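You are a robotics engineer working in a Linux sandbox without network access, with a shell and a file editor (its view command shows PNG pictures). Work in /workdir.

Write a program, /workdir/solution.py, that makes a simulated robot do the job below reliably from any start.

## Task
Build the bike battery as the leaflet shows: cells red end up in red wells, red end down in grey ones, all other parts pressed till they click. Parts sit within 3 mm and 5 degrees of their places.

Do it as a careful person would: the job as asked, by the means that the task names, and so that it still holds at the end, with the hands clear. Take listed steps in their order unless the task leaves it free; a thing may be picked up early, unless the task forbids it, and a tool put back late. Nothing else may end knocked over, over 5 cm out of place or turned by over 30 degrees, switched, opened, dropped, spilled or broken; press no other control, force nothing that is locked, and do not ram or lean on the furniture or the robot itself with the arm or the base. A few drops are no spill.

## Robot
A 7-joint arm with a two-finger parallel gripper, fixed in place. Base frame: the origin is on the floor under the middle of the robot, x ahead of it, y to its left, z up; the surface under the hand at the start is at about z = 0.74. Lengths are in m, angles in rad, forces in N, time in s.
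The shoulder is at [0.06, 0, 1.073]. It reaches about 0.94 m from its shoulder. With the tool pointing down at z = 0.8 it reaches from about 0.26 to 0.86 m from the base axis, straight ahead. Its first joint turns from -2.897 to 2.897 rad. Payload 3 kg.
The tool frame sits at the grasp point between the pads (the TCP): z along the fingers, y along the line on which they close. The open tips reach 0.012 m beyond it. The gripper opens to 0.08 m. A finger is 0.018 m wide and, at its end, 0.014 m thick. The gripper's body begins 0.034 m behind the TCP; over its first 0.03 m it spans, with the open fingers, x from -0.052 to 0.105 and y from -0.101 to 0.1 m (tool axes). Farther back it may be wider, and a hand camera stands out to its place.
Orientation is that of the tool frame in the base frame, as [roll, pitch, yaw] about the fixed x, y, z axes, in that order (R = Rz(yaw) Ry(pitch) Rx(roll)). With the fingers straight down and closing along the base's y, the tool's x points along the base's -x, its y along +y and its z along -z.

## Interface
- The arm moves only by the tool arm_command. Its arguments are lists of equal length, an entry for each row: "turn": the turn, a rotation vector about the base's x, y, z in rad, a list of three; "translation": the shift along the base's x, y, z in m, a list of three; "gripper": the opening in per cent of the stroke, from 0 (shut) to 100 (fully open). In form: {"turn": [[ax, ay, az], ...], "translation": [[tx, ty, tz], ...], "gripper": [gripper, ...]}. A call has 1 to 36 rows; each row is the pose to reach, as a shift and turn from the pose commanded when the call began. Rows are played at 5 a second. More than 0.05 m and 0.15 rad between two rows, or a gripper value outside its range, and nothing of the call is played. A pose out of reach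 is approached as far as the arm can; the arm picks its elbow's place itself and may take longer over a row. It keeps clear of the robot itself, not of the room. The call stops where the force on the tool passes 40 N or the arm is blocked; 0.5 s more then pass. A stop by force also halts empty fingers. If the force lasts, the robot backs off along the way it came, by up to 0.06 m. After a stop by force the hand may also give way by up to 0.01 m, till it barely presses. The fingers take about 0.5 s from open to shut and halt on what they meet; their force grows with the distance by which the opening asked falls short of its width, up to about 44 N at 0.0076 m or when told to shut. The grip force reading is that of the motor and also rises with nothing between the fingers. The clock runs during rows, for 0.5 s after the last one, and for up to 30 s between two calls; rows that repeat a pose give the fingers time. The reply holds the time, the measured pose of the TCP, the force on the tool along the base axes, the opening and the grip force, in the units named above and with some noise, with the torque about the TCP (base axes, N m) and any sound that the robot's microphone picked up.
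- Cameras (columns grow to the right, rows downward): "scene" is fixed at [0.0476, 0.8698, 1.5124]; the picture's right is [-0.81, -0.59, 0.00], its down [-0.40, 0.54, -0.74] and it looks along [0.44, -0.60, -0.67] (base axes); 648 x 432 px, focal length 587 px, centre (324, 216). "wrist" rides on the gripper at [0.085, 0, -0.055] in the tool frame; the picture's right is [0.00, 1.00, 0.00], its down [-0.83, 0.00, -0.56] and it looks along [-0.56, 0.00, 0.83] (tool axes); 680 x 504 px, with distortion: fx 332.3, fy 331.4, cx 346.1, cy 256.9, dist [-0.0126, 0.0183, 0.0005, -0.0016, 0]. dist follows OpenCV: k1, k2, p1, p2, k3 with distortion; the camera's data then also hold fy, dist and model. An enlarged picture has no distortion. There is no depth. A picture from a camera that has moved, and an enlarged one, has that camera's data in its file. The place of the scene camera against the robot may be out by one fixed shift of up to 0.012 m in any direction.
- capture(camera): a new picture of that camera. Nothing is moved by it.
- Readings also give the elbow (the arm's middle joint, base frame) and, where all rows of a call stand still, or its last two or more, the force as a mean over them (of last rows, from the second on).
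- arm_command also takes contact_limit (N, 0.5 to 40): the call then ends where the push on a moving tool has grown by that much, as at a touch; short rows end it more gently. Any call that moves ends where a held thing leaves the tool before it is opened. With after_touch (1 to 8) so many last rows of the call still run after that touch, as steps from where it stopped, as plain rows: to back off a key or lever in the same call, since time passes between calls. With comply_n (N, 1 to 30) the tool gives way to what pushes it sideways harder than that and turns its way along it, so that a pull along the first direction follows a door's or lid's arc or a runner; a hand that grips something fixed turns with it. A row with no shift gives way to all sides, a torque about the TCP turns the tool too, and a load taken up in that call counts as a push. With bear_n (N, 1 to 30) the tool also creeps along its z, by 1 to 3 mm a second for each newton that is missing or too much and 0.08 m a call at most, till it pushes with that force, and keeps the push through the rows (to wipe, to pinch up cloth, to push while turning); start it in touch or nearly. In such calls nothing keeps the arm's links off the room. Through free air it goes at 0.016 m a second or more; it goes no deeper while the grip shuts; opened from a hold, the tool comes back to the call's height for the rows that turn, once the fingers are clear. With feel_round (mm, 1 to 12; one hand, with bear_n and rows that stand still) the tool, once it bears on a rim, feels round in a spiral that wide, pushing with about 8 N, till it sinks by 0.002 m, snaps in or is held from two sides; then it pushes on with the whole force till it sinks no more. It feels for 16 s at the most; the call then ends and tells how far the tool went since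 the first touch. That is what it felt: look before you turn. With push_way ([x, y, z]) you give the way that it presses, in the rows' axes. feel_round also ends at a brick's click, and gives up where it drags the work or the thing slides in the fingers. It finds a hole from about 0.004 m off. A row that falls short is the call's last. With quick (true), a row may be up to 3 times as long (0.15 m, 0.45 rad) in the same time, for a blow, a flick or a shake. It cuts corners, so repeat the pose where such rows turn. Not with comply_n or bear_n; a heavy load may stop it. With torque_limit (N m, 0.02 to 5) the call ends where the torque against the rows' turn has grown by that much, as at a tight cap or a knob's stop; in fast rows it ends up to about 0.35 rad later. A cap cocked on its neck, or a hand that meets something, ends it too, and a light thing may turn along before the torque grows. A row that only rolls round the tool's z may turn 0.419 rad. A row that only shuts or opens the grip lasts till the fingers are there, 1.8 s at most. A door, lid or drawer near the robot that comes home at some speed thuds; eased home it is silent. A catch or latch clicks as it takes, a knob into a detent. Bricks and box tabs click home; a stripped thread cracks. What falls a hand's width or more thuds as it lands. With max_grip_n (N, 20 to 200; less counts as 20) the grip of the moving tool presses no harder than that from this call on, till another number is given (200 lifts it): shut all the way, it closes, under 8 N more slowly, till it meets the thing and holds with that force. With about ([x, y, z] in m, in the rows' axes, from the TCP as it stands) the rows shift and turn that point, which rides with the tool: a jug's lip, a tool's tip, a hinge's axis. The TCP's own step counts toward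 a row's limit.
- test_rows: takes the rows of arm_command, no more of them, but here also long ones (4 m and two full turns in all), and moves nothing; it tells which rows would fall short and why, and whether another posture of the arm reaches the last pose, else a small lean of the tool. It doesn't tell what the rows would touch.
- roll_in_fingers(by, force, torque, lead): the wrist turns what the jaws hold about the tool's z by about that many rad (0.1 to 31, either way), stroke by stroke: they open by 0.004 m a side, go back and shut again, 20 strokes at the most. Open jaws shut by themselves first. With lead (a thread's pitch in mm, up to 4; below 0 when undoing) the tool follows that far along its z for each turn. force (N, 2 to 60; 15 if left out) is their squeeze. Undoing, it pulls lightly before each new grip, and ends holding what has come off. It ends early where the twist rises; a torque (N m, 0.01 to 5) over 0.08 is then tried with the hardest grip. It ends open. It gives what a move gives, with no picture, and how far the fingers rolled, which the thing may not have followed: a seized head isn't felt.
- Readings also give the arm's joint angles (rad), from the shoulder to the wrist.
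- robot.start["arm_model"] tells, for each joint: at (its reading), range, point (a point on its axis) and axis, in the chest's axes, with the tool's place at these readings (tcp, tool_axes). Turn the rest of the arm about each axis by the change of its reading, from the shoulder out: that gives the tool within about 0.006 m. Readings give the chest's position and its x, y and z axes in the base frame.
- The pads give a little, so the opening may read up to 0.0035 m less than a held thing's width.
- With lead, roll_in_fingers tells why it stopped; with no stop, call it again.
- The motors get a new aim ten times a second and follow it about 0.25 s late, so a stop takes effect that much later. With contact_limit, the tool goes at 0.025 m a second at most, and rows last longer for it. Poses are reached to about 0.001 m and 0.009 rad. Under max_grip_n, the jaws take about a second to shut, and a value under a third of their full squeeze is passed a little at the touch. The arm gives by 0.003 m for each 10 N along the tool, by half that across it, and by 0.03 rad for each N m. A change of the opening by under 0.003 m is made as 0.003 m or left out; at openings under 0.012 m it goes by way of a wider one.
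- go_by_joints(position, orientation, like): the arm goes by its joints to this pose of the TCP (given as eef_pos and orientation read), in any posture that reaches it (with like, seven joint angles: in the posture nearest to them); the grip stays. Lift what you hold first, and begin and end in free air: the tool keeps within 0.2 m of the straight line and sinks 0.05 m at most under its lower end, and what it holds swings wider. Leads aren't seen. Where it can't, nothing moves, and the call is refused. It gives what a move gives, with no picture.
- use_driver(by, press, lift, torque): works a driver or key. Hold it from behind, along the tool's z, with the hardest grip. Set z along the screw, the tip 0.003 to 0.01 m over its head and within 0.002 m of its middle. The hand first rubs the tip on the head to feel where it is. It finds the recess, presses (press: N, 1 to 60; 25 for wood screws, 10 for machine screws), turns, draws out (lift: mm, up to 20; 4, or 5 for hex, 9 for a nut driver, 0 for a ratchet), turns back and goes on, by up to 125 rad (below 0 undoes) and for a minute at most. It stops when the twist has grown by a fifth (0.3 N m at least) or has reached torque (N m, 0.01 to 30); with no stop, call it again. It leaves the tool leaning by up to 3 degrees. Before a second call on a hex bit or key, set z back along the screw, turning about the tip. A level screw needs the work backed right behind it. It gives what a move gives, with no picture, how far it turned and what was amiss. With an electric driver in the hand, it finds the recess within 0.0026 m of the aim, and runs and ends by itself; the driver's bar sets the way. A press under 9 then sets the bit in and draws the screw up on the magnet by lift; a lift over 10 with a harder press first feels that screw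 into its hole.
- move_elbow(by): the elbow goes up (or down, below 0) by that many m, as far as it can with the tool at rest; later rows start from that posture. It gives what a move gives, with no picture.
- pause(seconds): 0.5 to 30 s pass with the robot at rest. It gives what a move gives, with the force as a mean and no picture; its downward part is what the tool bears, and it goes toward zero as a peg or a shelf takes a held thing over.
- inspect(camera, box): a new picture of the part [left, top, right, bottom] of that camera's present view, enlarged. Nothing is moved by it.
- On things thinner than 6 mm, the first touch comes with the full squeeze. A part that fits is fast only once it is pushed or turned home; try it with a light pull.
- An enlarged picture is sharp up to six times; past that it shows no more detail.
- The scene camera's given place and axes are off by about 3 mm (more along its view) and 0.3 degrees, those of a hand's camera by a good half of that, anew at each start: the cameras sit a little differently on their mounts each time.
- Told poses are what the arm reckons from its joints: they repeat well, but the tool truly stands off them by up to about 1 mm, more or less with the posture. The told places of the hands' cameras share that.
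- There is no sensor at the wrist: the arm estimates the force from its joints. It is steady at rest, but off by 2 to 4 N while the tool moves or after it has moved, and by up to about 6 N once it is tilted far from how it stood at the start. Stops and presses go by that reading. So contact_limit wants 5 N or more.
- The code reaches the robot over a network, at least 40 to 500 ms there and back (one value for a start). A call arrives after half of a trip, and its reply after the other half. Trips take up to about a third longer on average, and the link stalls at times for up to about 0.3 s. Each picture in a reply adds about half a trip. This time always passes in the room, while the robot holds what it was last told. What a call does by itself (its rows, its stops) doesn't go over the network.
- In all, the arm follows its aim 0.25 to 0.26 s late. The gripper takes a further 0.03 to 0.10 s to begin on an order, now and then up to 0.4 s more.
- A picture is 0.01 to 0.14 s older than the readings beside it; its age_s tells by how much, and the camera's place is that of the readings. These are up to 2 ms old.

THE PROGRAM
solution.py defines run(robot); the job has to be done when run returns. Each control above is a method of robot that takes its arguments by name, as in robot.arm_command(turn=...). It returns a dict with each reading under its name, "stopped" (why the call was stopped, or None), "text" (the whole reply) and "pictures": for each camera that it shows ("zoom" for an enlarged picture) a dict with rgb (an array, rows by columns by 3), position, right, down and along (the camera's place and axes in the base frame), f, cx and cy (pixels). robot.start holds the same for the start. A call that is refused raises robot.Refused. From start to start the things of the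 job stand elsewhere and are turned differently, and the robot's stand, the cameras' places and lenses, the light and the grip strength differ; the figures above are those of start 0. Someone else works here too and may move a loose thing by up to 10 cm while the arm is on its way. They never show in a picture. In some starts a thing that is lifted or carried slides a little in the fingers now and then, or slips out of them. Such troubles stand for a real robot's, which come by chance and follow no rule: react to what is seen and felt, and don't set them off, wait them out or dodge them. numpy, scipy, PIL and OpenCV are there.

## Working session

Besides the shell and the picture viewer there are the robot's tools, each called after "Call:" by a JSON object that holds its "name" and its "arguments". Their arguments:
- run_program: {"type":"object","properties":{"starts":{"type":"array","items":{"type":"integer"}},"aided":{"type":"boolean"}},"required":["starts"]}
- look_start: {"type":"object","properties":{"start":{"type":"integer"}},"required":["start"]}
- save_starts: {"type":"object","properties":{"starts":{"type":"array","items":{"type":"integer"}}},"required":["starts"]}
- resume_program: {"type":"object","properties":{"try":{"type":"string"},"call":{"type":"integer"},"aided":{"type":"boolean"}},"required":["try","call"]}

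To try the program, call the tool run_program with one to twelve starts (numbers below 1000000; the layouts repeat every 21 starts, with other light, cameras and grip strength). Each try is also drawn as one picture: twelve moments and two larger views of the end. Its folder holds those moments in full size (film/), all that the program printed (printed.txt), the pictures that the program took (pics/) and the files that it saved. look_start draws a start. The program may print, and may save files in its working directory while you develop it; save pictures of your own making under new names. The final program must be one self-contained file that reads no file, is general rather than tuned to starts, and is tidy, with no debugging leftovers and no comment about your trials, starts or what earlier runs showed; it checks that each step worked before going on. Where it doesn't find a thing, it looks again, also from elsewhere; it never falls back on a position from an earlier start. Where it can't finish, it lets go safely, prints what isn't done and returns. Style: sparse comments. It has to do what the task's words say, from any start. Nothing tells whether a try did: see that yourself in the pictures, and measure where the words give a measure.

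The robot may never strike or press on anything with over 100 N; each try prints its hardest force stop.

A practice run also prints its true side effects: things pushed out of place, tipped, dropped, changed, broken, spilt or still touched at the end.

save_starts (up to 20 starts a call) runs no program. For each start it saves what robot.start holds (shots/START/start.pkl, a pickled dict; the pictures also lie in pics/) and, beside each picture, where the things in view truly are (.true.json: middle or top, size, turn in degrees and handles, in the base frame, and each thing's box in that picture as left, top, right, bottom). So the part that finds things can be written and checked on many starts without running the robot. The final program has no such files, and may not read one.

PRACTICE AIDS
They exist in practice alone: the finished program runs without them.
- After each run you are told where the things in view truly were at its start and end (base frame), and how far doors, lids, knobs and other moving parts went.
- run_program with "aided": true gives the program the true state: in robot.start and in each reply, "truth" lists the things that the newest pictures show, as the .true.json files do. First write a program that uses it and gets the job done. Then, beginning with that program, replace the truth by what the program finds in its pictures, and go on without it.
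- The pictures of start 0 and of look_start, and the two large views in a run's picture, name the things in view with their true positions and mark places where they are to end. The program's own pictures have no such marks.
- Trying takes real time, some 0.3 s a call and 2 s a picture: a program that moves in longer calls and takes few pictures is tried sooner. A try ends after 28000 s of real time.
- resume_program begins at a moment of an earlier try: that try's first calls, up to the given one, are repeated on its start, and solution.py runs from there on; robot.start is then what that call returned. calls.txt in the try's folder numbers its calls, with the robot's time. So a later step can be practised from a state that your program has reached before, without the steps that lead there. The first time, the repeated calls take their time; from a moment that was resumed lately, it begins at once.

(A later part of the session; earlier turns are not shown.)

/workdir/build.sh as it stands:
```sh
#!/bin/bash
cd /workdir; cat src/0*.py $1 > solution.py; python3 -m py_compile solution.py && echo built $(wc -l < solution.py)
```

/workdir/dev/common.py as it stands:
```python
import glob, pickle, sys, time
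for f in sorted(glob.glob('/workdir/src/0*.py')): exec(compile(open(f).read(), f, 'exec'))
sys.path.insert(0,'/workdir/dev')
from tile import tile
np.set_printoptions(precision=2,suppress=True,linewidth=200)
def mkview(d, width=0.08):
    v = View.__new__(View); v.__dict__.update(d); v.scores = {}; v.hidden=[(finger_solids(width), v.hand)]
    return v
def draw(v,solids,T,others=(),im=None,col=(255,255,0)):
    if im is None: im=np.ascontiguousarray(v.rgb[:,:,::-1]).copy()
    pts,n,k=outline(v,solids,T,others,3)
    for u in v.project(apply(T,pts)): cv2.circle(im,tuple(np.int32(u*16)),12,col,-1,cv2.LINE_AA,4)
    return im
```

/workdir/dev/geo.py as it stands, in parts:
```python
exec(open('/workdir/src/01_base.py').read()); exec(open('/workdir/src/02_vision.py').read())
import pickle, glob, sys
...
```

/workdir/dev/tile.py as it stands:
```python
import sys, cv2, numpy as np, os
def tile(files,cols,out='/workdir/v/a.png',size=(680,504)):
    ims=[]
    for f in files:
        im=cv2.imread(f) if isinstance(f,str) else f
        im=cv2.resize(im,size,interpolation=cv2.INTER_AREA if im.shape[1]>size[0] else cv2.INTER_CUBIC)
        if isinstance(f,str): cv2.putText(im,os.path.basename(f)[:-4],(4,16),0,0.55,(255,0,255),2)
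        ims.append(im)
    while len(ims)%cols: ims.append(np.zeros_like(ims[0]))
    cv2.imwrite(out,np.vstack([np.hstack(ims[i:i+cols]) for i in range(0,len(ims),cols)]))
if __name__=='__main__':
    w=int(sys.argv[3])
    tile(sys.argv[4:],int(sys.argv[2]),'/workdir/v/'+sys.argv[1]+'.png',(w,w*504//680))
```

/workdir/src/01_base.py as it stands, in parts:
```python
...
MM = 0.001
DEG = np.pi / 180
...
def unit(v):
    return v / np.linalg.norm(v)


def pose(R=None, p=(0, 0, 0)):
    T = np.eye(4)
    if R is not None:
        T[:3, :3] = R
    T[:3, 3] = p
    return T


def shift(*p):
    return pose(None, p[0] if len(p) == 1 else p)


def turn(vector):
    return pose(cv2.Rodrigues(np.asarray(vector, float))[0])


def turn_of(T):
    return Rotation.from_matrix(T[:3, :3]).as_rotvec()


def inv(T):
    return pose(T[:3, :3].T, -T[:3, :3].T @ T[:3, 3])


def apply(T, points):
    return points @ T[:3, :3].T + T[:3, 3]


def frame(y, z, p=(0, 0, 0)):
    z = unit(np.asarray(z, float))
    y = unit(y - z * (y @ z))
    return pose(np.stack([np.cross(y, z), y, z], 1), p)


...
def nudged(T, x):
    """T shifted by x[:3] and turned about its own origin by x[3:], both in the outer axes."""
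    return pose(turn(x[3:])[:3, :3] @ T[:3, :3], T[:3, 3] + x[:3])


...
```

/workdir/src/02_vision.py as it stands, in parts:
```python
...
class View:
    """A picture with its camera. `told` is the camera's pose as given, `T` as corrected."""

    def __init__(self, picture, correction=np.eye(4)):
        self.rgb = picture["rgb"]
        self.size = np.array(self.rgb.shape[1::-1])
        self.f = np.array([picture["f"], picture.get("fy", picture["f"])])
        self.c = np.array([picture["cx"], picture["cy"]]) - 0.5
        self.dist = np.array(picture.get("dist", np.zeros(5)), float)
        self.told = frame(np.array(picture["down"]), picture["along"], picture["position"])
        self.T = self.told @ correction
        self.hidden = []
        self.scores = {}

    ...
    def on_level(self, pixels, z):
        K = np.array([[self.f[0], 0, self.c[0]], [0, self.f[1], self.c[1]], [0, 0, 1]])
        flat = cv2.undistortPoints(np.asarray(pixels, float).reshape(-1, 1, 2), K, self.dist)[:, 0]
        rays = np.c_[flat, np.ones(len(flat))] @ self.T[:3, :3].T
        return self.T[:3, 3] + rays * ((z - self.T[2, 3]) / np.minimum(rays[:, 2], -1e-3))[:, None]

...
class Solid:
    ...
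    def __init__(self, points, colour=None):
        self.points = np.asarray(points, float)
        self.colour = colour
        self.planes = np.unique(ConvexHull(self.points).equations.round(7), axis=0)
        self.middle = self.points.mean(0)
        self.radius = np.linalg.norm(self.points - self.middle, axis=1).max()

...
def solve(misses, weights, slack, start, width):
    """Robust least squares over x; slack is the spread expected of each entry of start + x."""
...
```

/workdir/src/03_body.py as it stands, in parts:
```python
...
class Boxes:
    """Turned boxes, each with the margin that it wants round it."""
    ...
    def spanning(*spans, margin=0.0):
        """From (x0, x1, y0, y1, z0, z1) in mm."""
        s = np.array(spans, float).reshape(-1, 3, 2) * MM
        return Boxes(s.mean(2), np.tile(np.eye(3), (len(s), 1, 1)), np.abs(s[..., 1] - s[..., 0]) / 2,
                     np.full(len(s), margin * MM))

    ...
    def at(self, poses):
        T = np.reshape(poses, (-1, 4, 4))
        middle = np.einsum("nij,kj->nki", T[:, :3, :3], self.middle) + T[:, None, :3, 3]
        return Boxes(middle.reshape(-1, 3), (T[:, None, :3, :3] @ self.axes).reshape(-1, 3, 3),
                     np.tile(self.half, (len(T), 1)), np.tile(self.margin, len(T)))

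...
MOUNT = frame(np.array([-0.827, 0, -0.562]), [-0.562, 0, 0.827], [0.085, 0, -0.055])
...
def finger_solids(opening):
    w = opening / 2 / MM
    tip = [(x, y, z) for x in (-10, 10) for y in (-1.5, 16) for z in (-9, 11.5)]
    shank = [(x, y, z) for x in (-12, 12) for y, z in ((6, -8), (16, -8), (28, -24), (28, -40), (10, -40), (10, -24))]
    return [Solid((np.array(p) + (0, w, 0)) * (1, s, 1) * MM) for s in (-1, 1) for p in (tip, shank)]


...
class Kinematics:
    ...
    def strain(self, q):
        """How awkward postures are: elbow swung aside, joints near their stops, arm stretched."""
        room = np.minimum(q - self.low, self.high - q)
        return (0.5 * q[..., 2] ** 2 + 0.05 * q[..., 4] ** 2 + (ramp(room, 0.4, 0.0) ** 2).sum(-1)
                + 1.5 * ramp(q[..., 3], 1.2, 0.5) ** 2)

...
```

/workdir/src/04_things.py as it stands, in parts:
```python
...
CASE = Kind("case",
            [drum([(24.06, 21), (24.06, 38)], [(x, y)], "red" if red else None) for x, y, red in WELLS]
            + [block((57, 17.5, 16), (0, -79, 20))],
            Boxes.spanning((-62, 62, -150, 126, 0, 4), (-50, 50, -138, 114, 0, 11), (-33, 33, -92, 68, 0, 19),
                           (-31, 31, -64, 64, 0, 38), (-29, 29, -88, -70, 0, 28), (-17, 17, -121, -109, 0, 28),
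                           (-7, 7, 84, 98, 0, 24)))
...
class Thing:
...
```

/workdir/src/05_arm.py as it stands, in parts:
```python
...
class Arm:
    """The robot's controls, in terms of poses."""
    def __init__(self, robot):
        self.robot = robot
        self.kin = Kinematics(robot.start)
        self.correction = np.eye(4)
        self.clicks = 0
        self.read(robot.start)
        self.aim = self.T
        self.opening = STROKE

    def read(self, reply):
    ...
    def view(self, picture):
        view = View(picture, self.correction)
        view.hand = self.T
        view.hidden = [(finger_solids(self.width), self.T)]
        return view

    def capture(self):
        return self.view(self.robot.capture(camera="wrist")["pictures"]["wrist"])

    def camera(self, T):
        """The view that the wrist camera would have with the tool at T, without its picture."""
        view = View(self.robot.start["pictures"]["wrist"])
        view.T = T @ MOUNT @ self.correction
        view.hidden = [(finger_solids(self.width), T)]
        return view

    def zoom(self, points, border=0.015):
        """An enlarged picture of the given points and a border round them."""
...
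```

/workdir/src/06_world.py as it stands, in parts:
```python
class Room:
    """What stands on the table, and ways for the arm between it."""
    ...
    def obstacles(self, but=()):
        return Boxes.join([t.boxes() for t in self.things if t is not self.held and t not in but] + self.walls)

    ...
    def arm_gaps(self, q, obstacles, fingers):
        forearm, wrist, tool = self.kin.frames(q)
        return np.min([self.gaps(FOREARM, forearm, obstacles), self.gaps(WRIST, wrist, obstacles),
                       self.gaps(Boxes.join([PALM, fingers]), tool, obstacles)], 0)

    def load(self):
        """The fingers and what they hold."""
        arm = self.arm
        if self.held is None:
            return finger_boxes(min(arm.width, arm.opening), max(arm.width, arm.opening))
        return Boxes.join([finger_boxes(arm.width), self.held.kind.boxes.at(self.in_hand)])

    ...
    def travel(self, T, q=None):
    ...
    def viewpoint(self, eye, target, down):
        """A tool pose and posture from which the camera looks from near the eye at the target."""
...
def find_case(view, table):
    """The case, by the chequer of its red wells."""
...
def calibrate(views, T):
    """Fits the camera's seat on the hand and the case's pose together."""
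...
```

View /workdir/v/a.png

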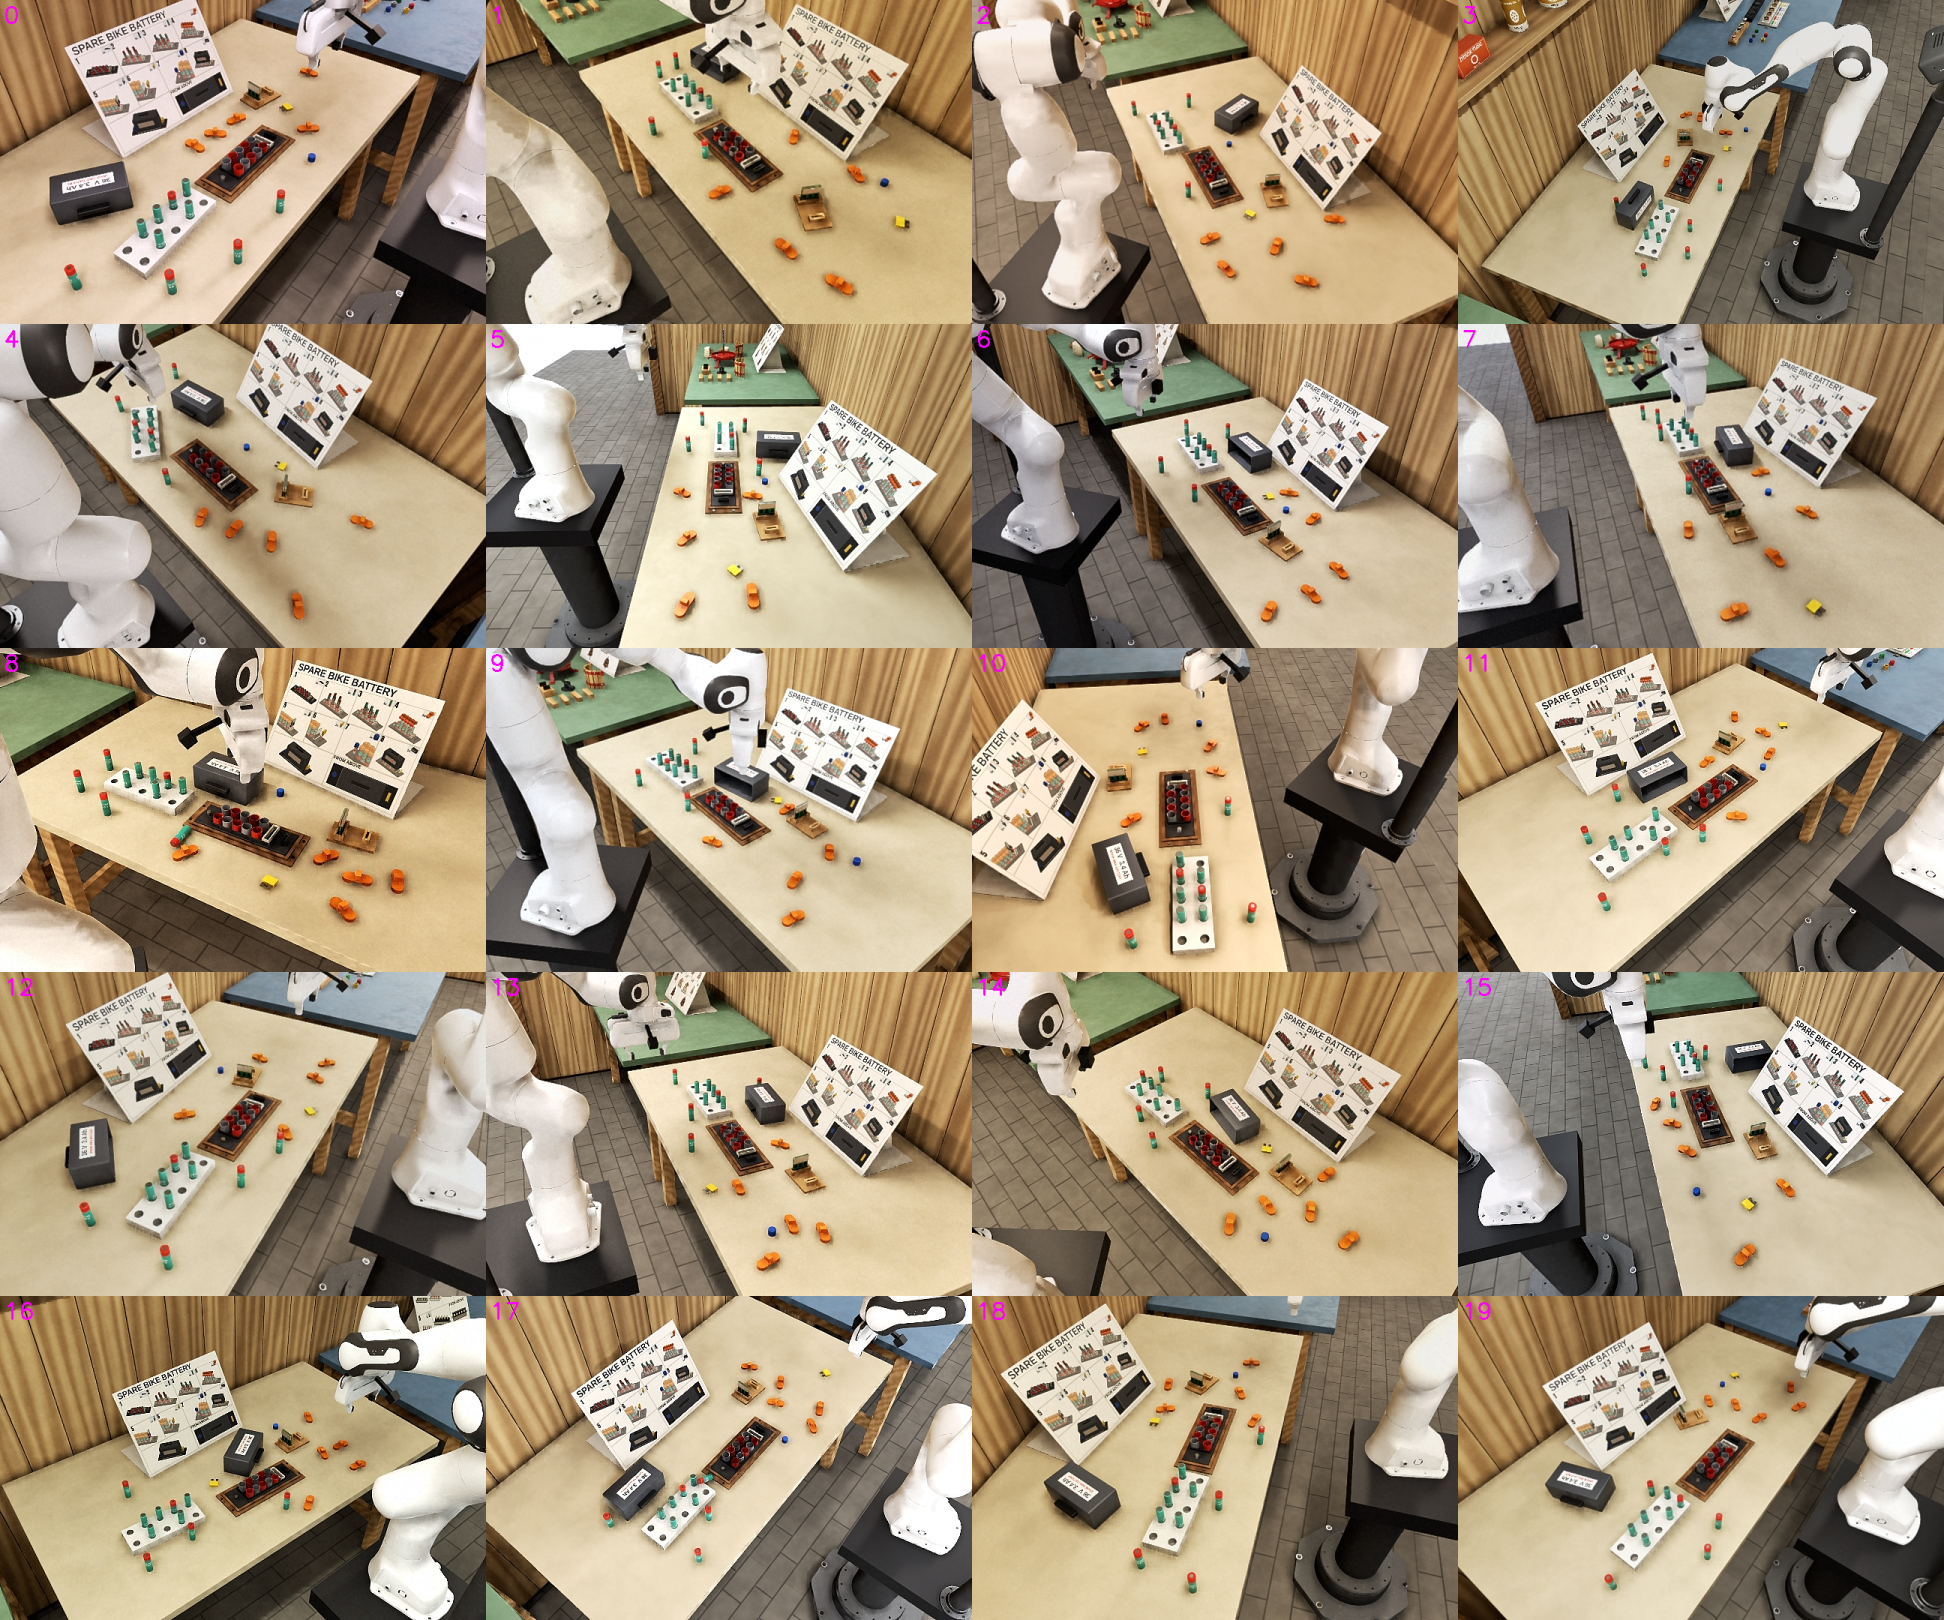

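View /workdir/v/b.png

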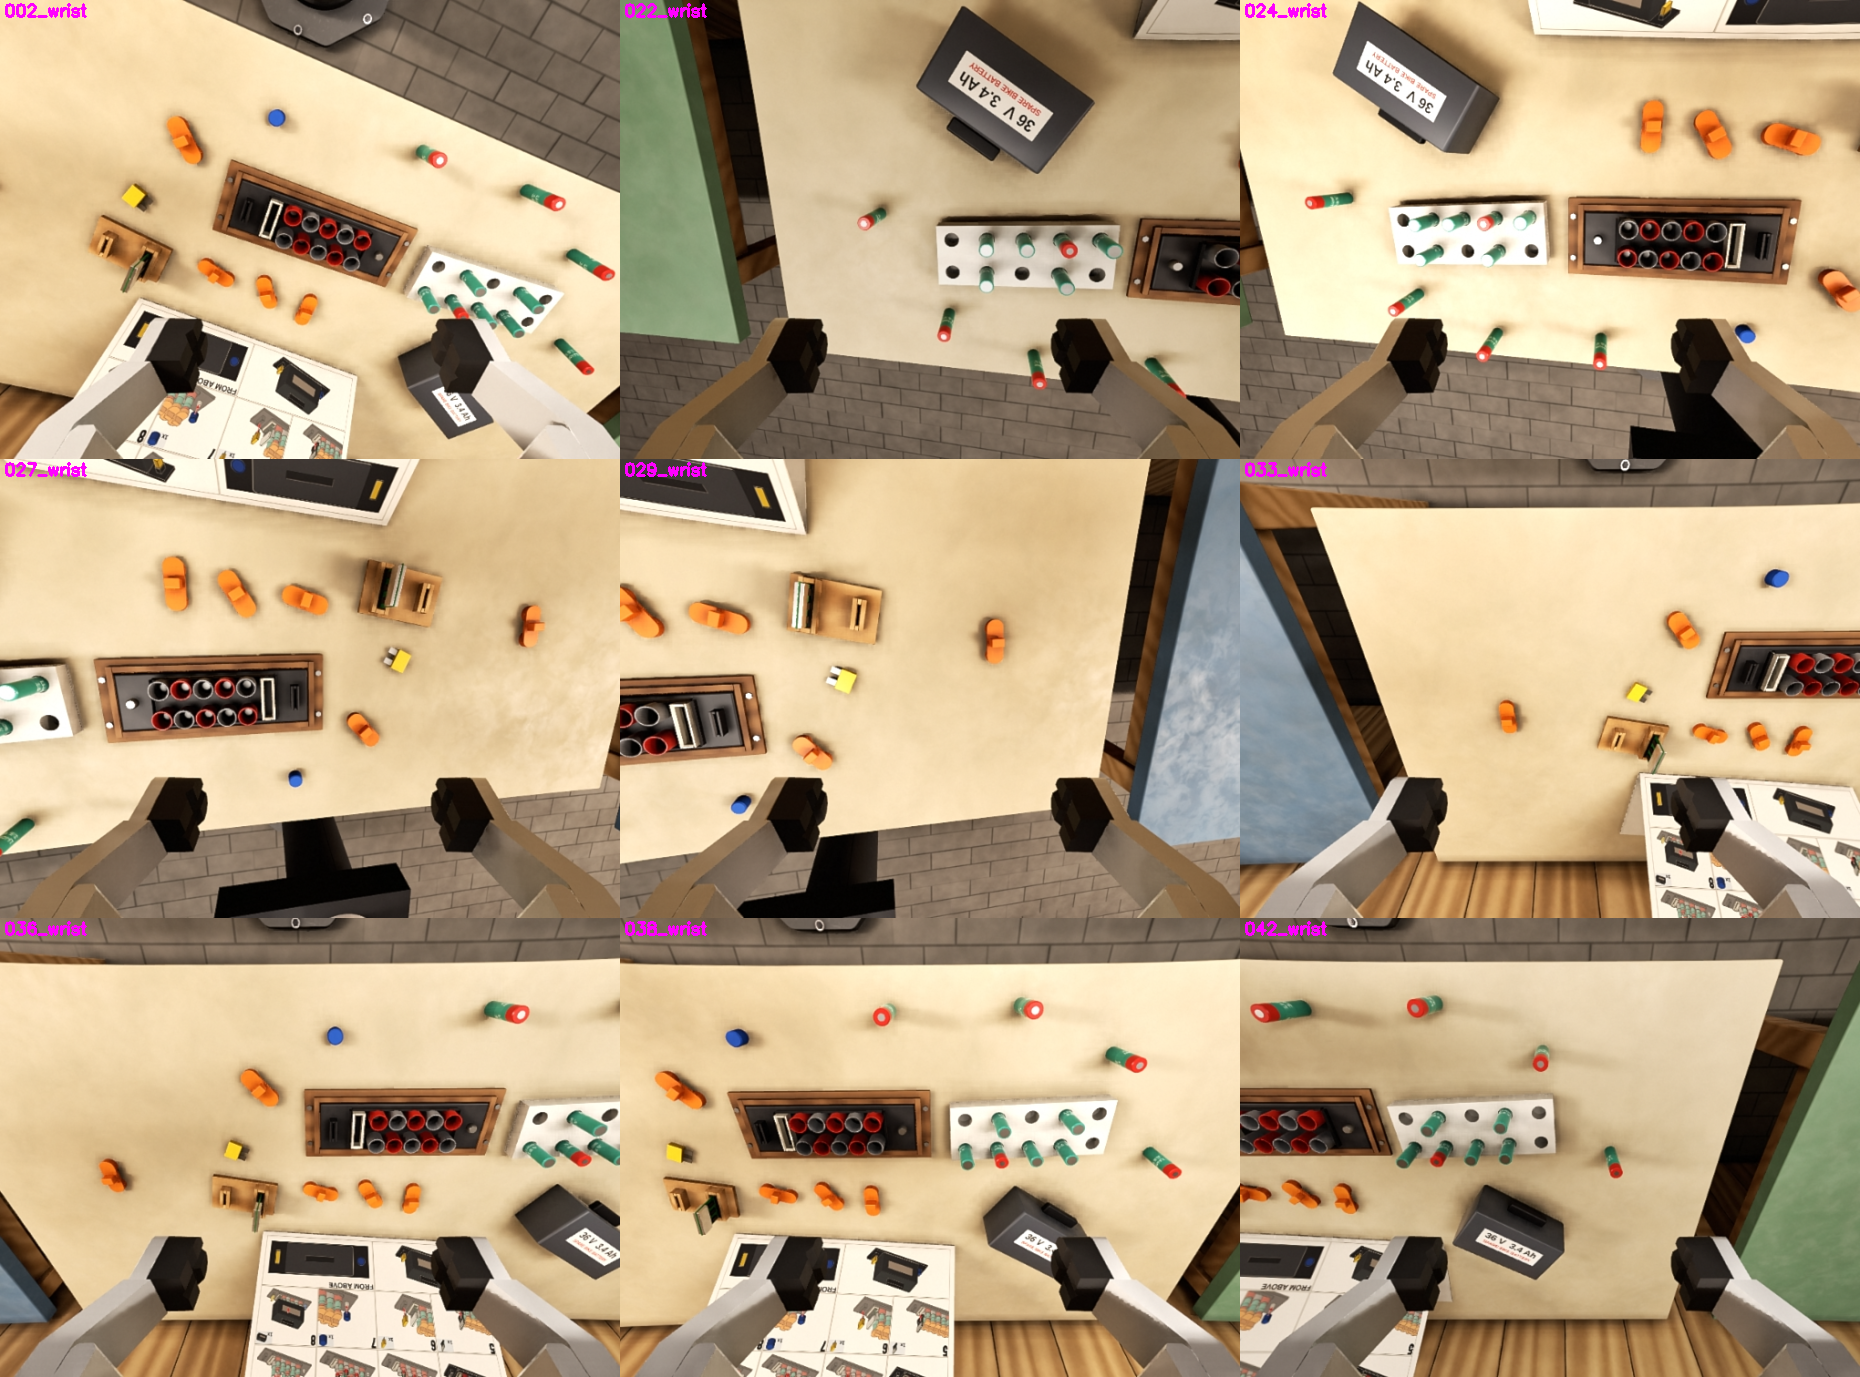

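```bash
cd /workdir && cat runs/007_start1/pics/005_zoom.json; echo; head -30 runs/007_start1/calls.txt | cut -c1-260; python3 - <<'EOF'
exec(open('/workdir/dev/common.py').read())
B0, log = pickle.load(open('/workdir/runs/007_start1/log.pkl','rb'))
print(log[0][0]['told'].tolist()); print(log[0][0]['hand'].tolist())
st=pickle.load(open('shots/0/start.pkl','rb')); print(st['text']); print({k:v for k,v in st['pictures']['wrist'].items() if k!='rgb'})
EOF
```

```text
1 1.6 s arm_command
2 1.8 s capture
3 5.6 s arm_command
4 7.3 s pause
5 7.5 s inspect
6 9.3 s arm_command
7 11.0 s pause
8 11.3 s inspect
9 13.7 s arm_command
10 15.4 s pause
11 15.6 s inspect
12 17.6 s arm_command
13 19.3 s pause
14 19.5 s inspect
15 21.7 s arm_command
16 23.4 s pause
17 23.6 s inspect
18 26.6 s arm_command
19 28.1 s go_by_joints
20 29.8 s pause
21 30.0 s inspect
22 33.4 s arm_command
23 35.7 s go_by_joints
24 37.4 s pause
25 37.6 s inspect
26 40.9 s arm_command
27 42.6 s pause
28 42.8 s inspect
29 44.6 s arm_command
30 46.3 s pause
[[0.939092999410521, 0.28449175482568917, 0.19279206387803233, 0.5143], [0.34366242991802987, -0.776277578026888, -0.5284782456407681, 0.2228], [-0.0006875470794996952, 0.5625456099632355, -0.8267659668794457, 0.9595], [0.0, 0.0, 0.0, 1.0]]
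[[-0.3440275684900502, 0.9389595384285505, 0.00013157836895187419, 0.5426], [0.9389574176309365, 0.3440270831740024, -0.0020818065786509625, 0.1427], [-0.0019999986666669337, -0.0005926523697927386, -0.9999978243818842, 0.9045], [0.0, 0.0, 0.0, 1.0]]
time: 0.0
eef_pos: [0.3941, 0.1152, 1.0689]
orientation: [3.141, 0.0, -3.141]
wrist_force: [0.0, 0.0, 0.0]
torque: [0.0, 0.0, 0.0]
gripper_width: 0.0799
gripper_force: 0.1
joint angles: [0.396, -0.613, -0.061, 2.66, -0.038, 1.094, 0.365]
elbow: [-0.043, -0.049, 1.3791]
chest position: [0.0, 0.0001, 1.0728]
chest axes: [[1.0, 0.0004, 0.0], [-0.0004, 1.0, 0.0], [0.0, 0.0, 1.0]]
{'position': array([0.31, 0.12, 1.12]), 'right': array([-0.,  1.,  0.]), 'down': array([ 0.83, -0.  ,  0.56]), 'along': array([ 0.56,  0.  , -0.83]), 'f': 332.3, 'cx': 346.1, 'cy': 256.9, 'fy': 331.4, 'dist': array([-0.01,  0.02,  0.  , -0.  ,  0.  ]), 'model': 'radial', 'age_s': 0.049}cat: runs/007_start1/pics/005_zoom.json: No such file or directory
```

```bash
cd /workdir && python3 - <<'EOF'
exec(open('/workdir/dev/common.py').read())
for s in range(20):
    st=pickle.load(open(f'shots/{s}/start.pkl','rb'))
    T=pose(Rotation.from_euler("xyz", st["orientation"]).as_matrix(), st["eef_pos"]); v=View(st['pictures']['wrist'])
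    print(s,(v.told-T@MOUNT)[:3,3]/MM,turn_of(v.told@inv(T@MOUNT))/DEG, v.f, v.c, v.size, T[:3,3], st['chest position'], st['gripper_width'])
EOF
```

```text
0 [0.3  0.38 0.2 ] [ 0.01  0.09 -0.02] [332.3 331.4] [345.6 256.4] [680 504] [0.39 0.12 1.07] [0.0, 0.0001, 1.0728] 0.0799
1 [ 1.1  -0.28  0.2 ] [0.12 0.06 0.08] [332.3 331.4] [345.6 256.4] [680 504] [0.48 0.04 1.08] [-0.0001, 0.0001, 1.073] 0.0799
2 [0.71 0.67 0.17] [-0.09 -0.    0.01] [332.3 331.4] [345.6 256.4] [680 504] [0.43 0.22 1.06] [-0.0, -0.0001, 1.073] 0.08
3 [ 0.19  0.96 -0.07] [-0.02 -0.02  0.04] [332.3 331.4] [345.6 256.4] [680 504] [0.52 0.04 0.99] [0.0001, -0.0, 1.073] 0.08
4 [-1.   -0.36  0.2 ] [-0.08 -0.13  0.  ] [332.3 331.4] [345.6 256.4] [680 504] [0.42 0.37 0.99] [0.0001, -0.0001, 1.073] 0.08
5 [ 0.3  -1.14  0.3 ] [-0.02  0.05 -0.  ] [332.3 331.4] [345.6 256.4] [680 504] [0.26 0.36 1.03] [-0.0, -0.0002, 1.073] 0.08
6 [0.01 1.01 0.57] [-0.04  0.    0.03] [332.3 331.4] [345.6 256.4] [680 504] [0.24 0.32 1.04] [0.0001, 0.0001, 1.073] 0.0799
7 [ 1.2  -0.82  0.1 ] [ 0.03 -0.07  0.01] [332.3 331.4] [345.6 256.4] [680 504] [0.48 0.08 1.06] [0.0002, 0.0002, 1.073] 0.0799
8 [ 0.6  -1.12  0.4 ] [-0.06 -0.    0.09] [332.3 331.4] [345.6 256.4] [680 504] [0.39 0.4  0.99] [-0.0, -0.0002, 1.073] 0.0799
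9 [ 0.9  -0.93  0.5 ] [-0.09  0.02  0.03] [332.3 331.4] [345.6 256.4] [680 504] [0.42 0.3  1.01] [0.0001, 0.0003, 1.073] 0.08
10 [ 1.   -0.38  0.  ] [ 0.08  0.   -0.03] [332.3 331.4] [345.6 256.4] [680 504] [0.4  0.27 1.01] [0.0001, -0.0, 1.0732] 0.08
11 [0.3  1.22 0.2 ] [ 0.   -0.03  0.08] [332.3 331.4] [345.6 256.4] [680 504] [ 0.47 -0.11  1.01] [-0.0001, 0.0, 1.0729] 0.08
12 [ 0.1  -0.93  0.3 ] [-0.09 -0.   -0.02] [332.3 331.4] [345.6 256.4] [680 504] [ 0.48 -0.22  1.01] [-0.0001, -0.0001, 1.073] 0.0801
13 [-0.69 -0.07  0.27] [ 0.01  0.   -0.14] [332.3 331.4] [345.6 256.4] [680 504] [ 0.36 -0.32  1.02] [-0.0, 0.0, 1.0731] 0.08
14 [0.3  0.86 0.3 ] [-0.15  0.12 -0.06] [332.3 331.4] [345.6 256.4] [680 504] [0.11 0.46 1.05] [0.0001, 0.0, 1.073] 0.0801
15 [-0.9 -0.2  0.1] [-0.03  0.01  0.04] [332.3 331.4] [345.6 256.4] [680 504] [0.38 0.09 1.09] [-0.0003, -0.0001, 1.073] 0.0801
16 [-1.5  -0.27 -0.1 ] [-0.02  0.06  0.02] [332.3 331.4] [345.6 256.4] [680 504] [ 0.38 -0.14  1.07] [0.0001, -0.0002, 1.073] 0.0801
17 [ 0.5  -1.08  0.3 ] [ 0.   -0.09 -0.08] [332.3 331.4] [345.6 256.4] [680 504] [ 0.42 -0.26  1.02] [0.0, 0.0, 1.073] 0.08
18 [-0.71 -0.83  0.33] [-0.   -0.1   0.01] [332.3 331.4] [345.6 256.4] [680 504] [ 0.4  -0.15  1.08] [-0.0001, 0.0001, 1.0728] 0.0799
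19 [1.2  0.55 0.3 ] [-0.07 -0.07 -0.13] [332.3 331.4] [345.6 256.4] [680 504] [ 0.36 -0.14  1.02] [0.0001, -0.0, 1.0729] 0.08
```

```bash
cd /workdir && python3 - <<'EOF'
import re
s=open('src/05_arm.py').read()
s=s.replace('''        self.correction = np.eye(4)
        self.clicks = 0''','''        self.correction = np.eye(4)
        self.skews = []
        self.clicks = 0''')
s=s.replace('''        view = View(picture, self.correction)
        view.hand = self.T
        view.hidden = [(finger_solids(self.width), self.T)]
        return view
''','''        """The camera's given pose differs from the tool's reading by a fixed skew, which is taken out."""
        view = View(picture)
        if self.learning:
            seat = self.T @ MOUNT
            self.skews.append(np.r_[seat[:3, 3] - view.given[:3, 3], turn_of(seat @ inv(view.given))])
        view.width = self.width
        return self.corrected(view)

    def corrected(self, view):
        view.told = nudged(view.given, np.mean(self.skews, 0))
        view.T, view.hand = view.told @ self.correction, view.told @ inv(MOUNT)
        view.hidden = [(finger_solids(view.width), view.hand)]
        return view
''')
s=s.replace("self.skews = []\n","self.skews, self.learning = [], True\n")
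open('src/05_arm.py','w').write(s)
s=open('src/02_vision.py').read()
s=s.replace('''    def __init__(self, picture, correction=np.eye(4)):''','''    def __init__(self, picture):''')
s=s.replace('''        self.told = frame(np.array(picture["down"]), picture["along"], picture["position"])
        self.T = self.told @ correction
''','''        self.T = self.given = frame(np.array(picture["down"]), picture["along"], picture["position"])
''')
s=s.replace('''"""A picture with its camera. `told` is the camera's pose as given, `T` as corrected."""''','''"""A picture with its camera: `given` is the camera's pose as it came, `T` as corrected."""''')
open('src/02_vision.py','w').write(s)
EOF
cat > dev/x_survey.py <<'EOF'
import pickle, time
np.set_printoptions(precision=2, suppress=True, linewidth=200)
def run(robot):
    arm = Arm(robot); room = Room(arm)
    log = []
    def keep(tag, v):
        log.append((tag, v)); return v
    scene = View(robot.start["pictures"]["scene"])
    aim = scene.on_level([scene.c], room.table)[0]
    out = unit((aim - room.kin.shoulder) * (1, 1, 0))
    eye = room.kin.shoulder * (1, 1, 0) + 0.33 * out + Z * (room.table + 0.42)
    room.travel(*room.viewpoint(eye, aim, out))
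    v = keep('first', arm.capture())
    B = find_case(v, room.table)
    room.things.append(Thing(CASE, B))
    room.walls = [Boxes.spanning((230, 600, -330, 330, 0, 150), (300, 600, -330, 330, 0, 330), (-400, 300, -600, 600, 0, 100)).at(B)]
    views = []
    mid = apply(B, Z * 0.035)
    for yaw, tilt, off in ((-60, 0, (0, 0.08, -0.14)), (0, -30, (0, 0, -0.16)), (0, 0, (0, -0.1, -0.14)), (0, 0, (0.08, 0.1, -0.13)), (90, 0, (0.08, 0, -0.13)),
                           (90, 25, (0, 0, -0.16)), (170, 0, (0, 0.1, -0.14)), (170, -30, (0, -0.05, -0.16))):
        T = shift(mid) @ pose(B[:3, :3]) @ turn(Z * yaw * DEG) @ frame(Y, -Z) @ turn(Y * tilt * DEG) @ shift(*off)
        q = room.kin.solve(T)
        if q is None or room.kin.strain(q) > 2 or room.arm_gaps(q, room.obstacles(), room.load())[0] < 0.01: print('skip', yaw, tilt); continue
        room.travel(T, q)
        views.append(keep('cal', arm.zoom(apply(B, CASE.points), 0.01)))
    for ex, ey, tx, ty, s in [(-200, 400, 50, 400, 1), (-200, 140, 50, 140, 1), (-200, -140, 50, -140, 1), (-200, -400, 50, -400, 1),
                              (140, -330, 20, -400, -1), (100, -80, 0, -150, -1), (100, 80, 0, 150, -1), (140, 330, 20, 400, -1)]:
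        T, q = room.viewpoint(apply(B, np.array([ex, ey, 420]) * MM), apply(B, np.array([tx, ty, 0]) * MM), s * B[:3, 0])
        room.travel(T, q)
        keep('survey', arm.capture())
    arm.learning = False
    for _, v in log: arm.corrected(v)
    B, arm.correction, share = calibrate(views, B)
    for _, v in log: arm.corrected(v)
    print('cal', B[:3, 3] / MM, turn_of(B) / DEG, arm.correction[:3, 3] / MM, turn_of(arm.correction) / DEG, round(share, 2), len(views), arm.reply['time'])
    pickle.dump((B, arm.correction, [(t, {k: getattr(v, k) for k in ('rgb','size','f','c','dist','given','told','T','hand')}) for t, v in log]), open('log.pkl', 'wb'))
EOF
./build.sh dev/x_survey.py
```

```text
built 849
```

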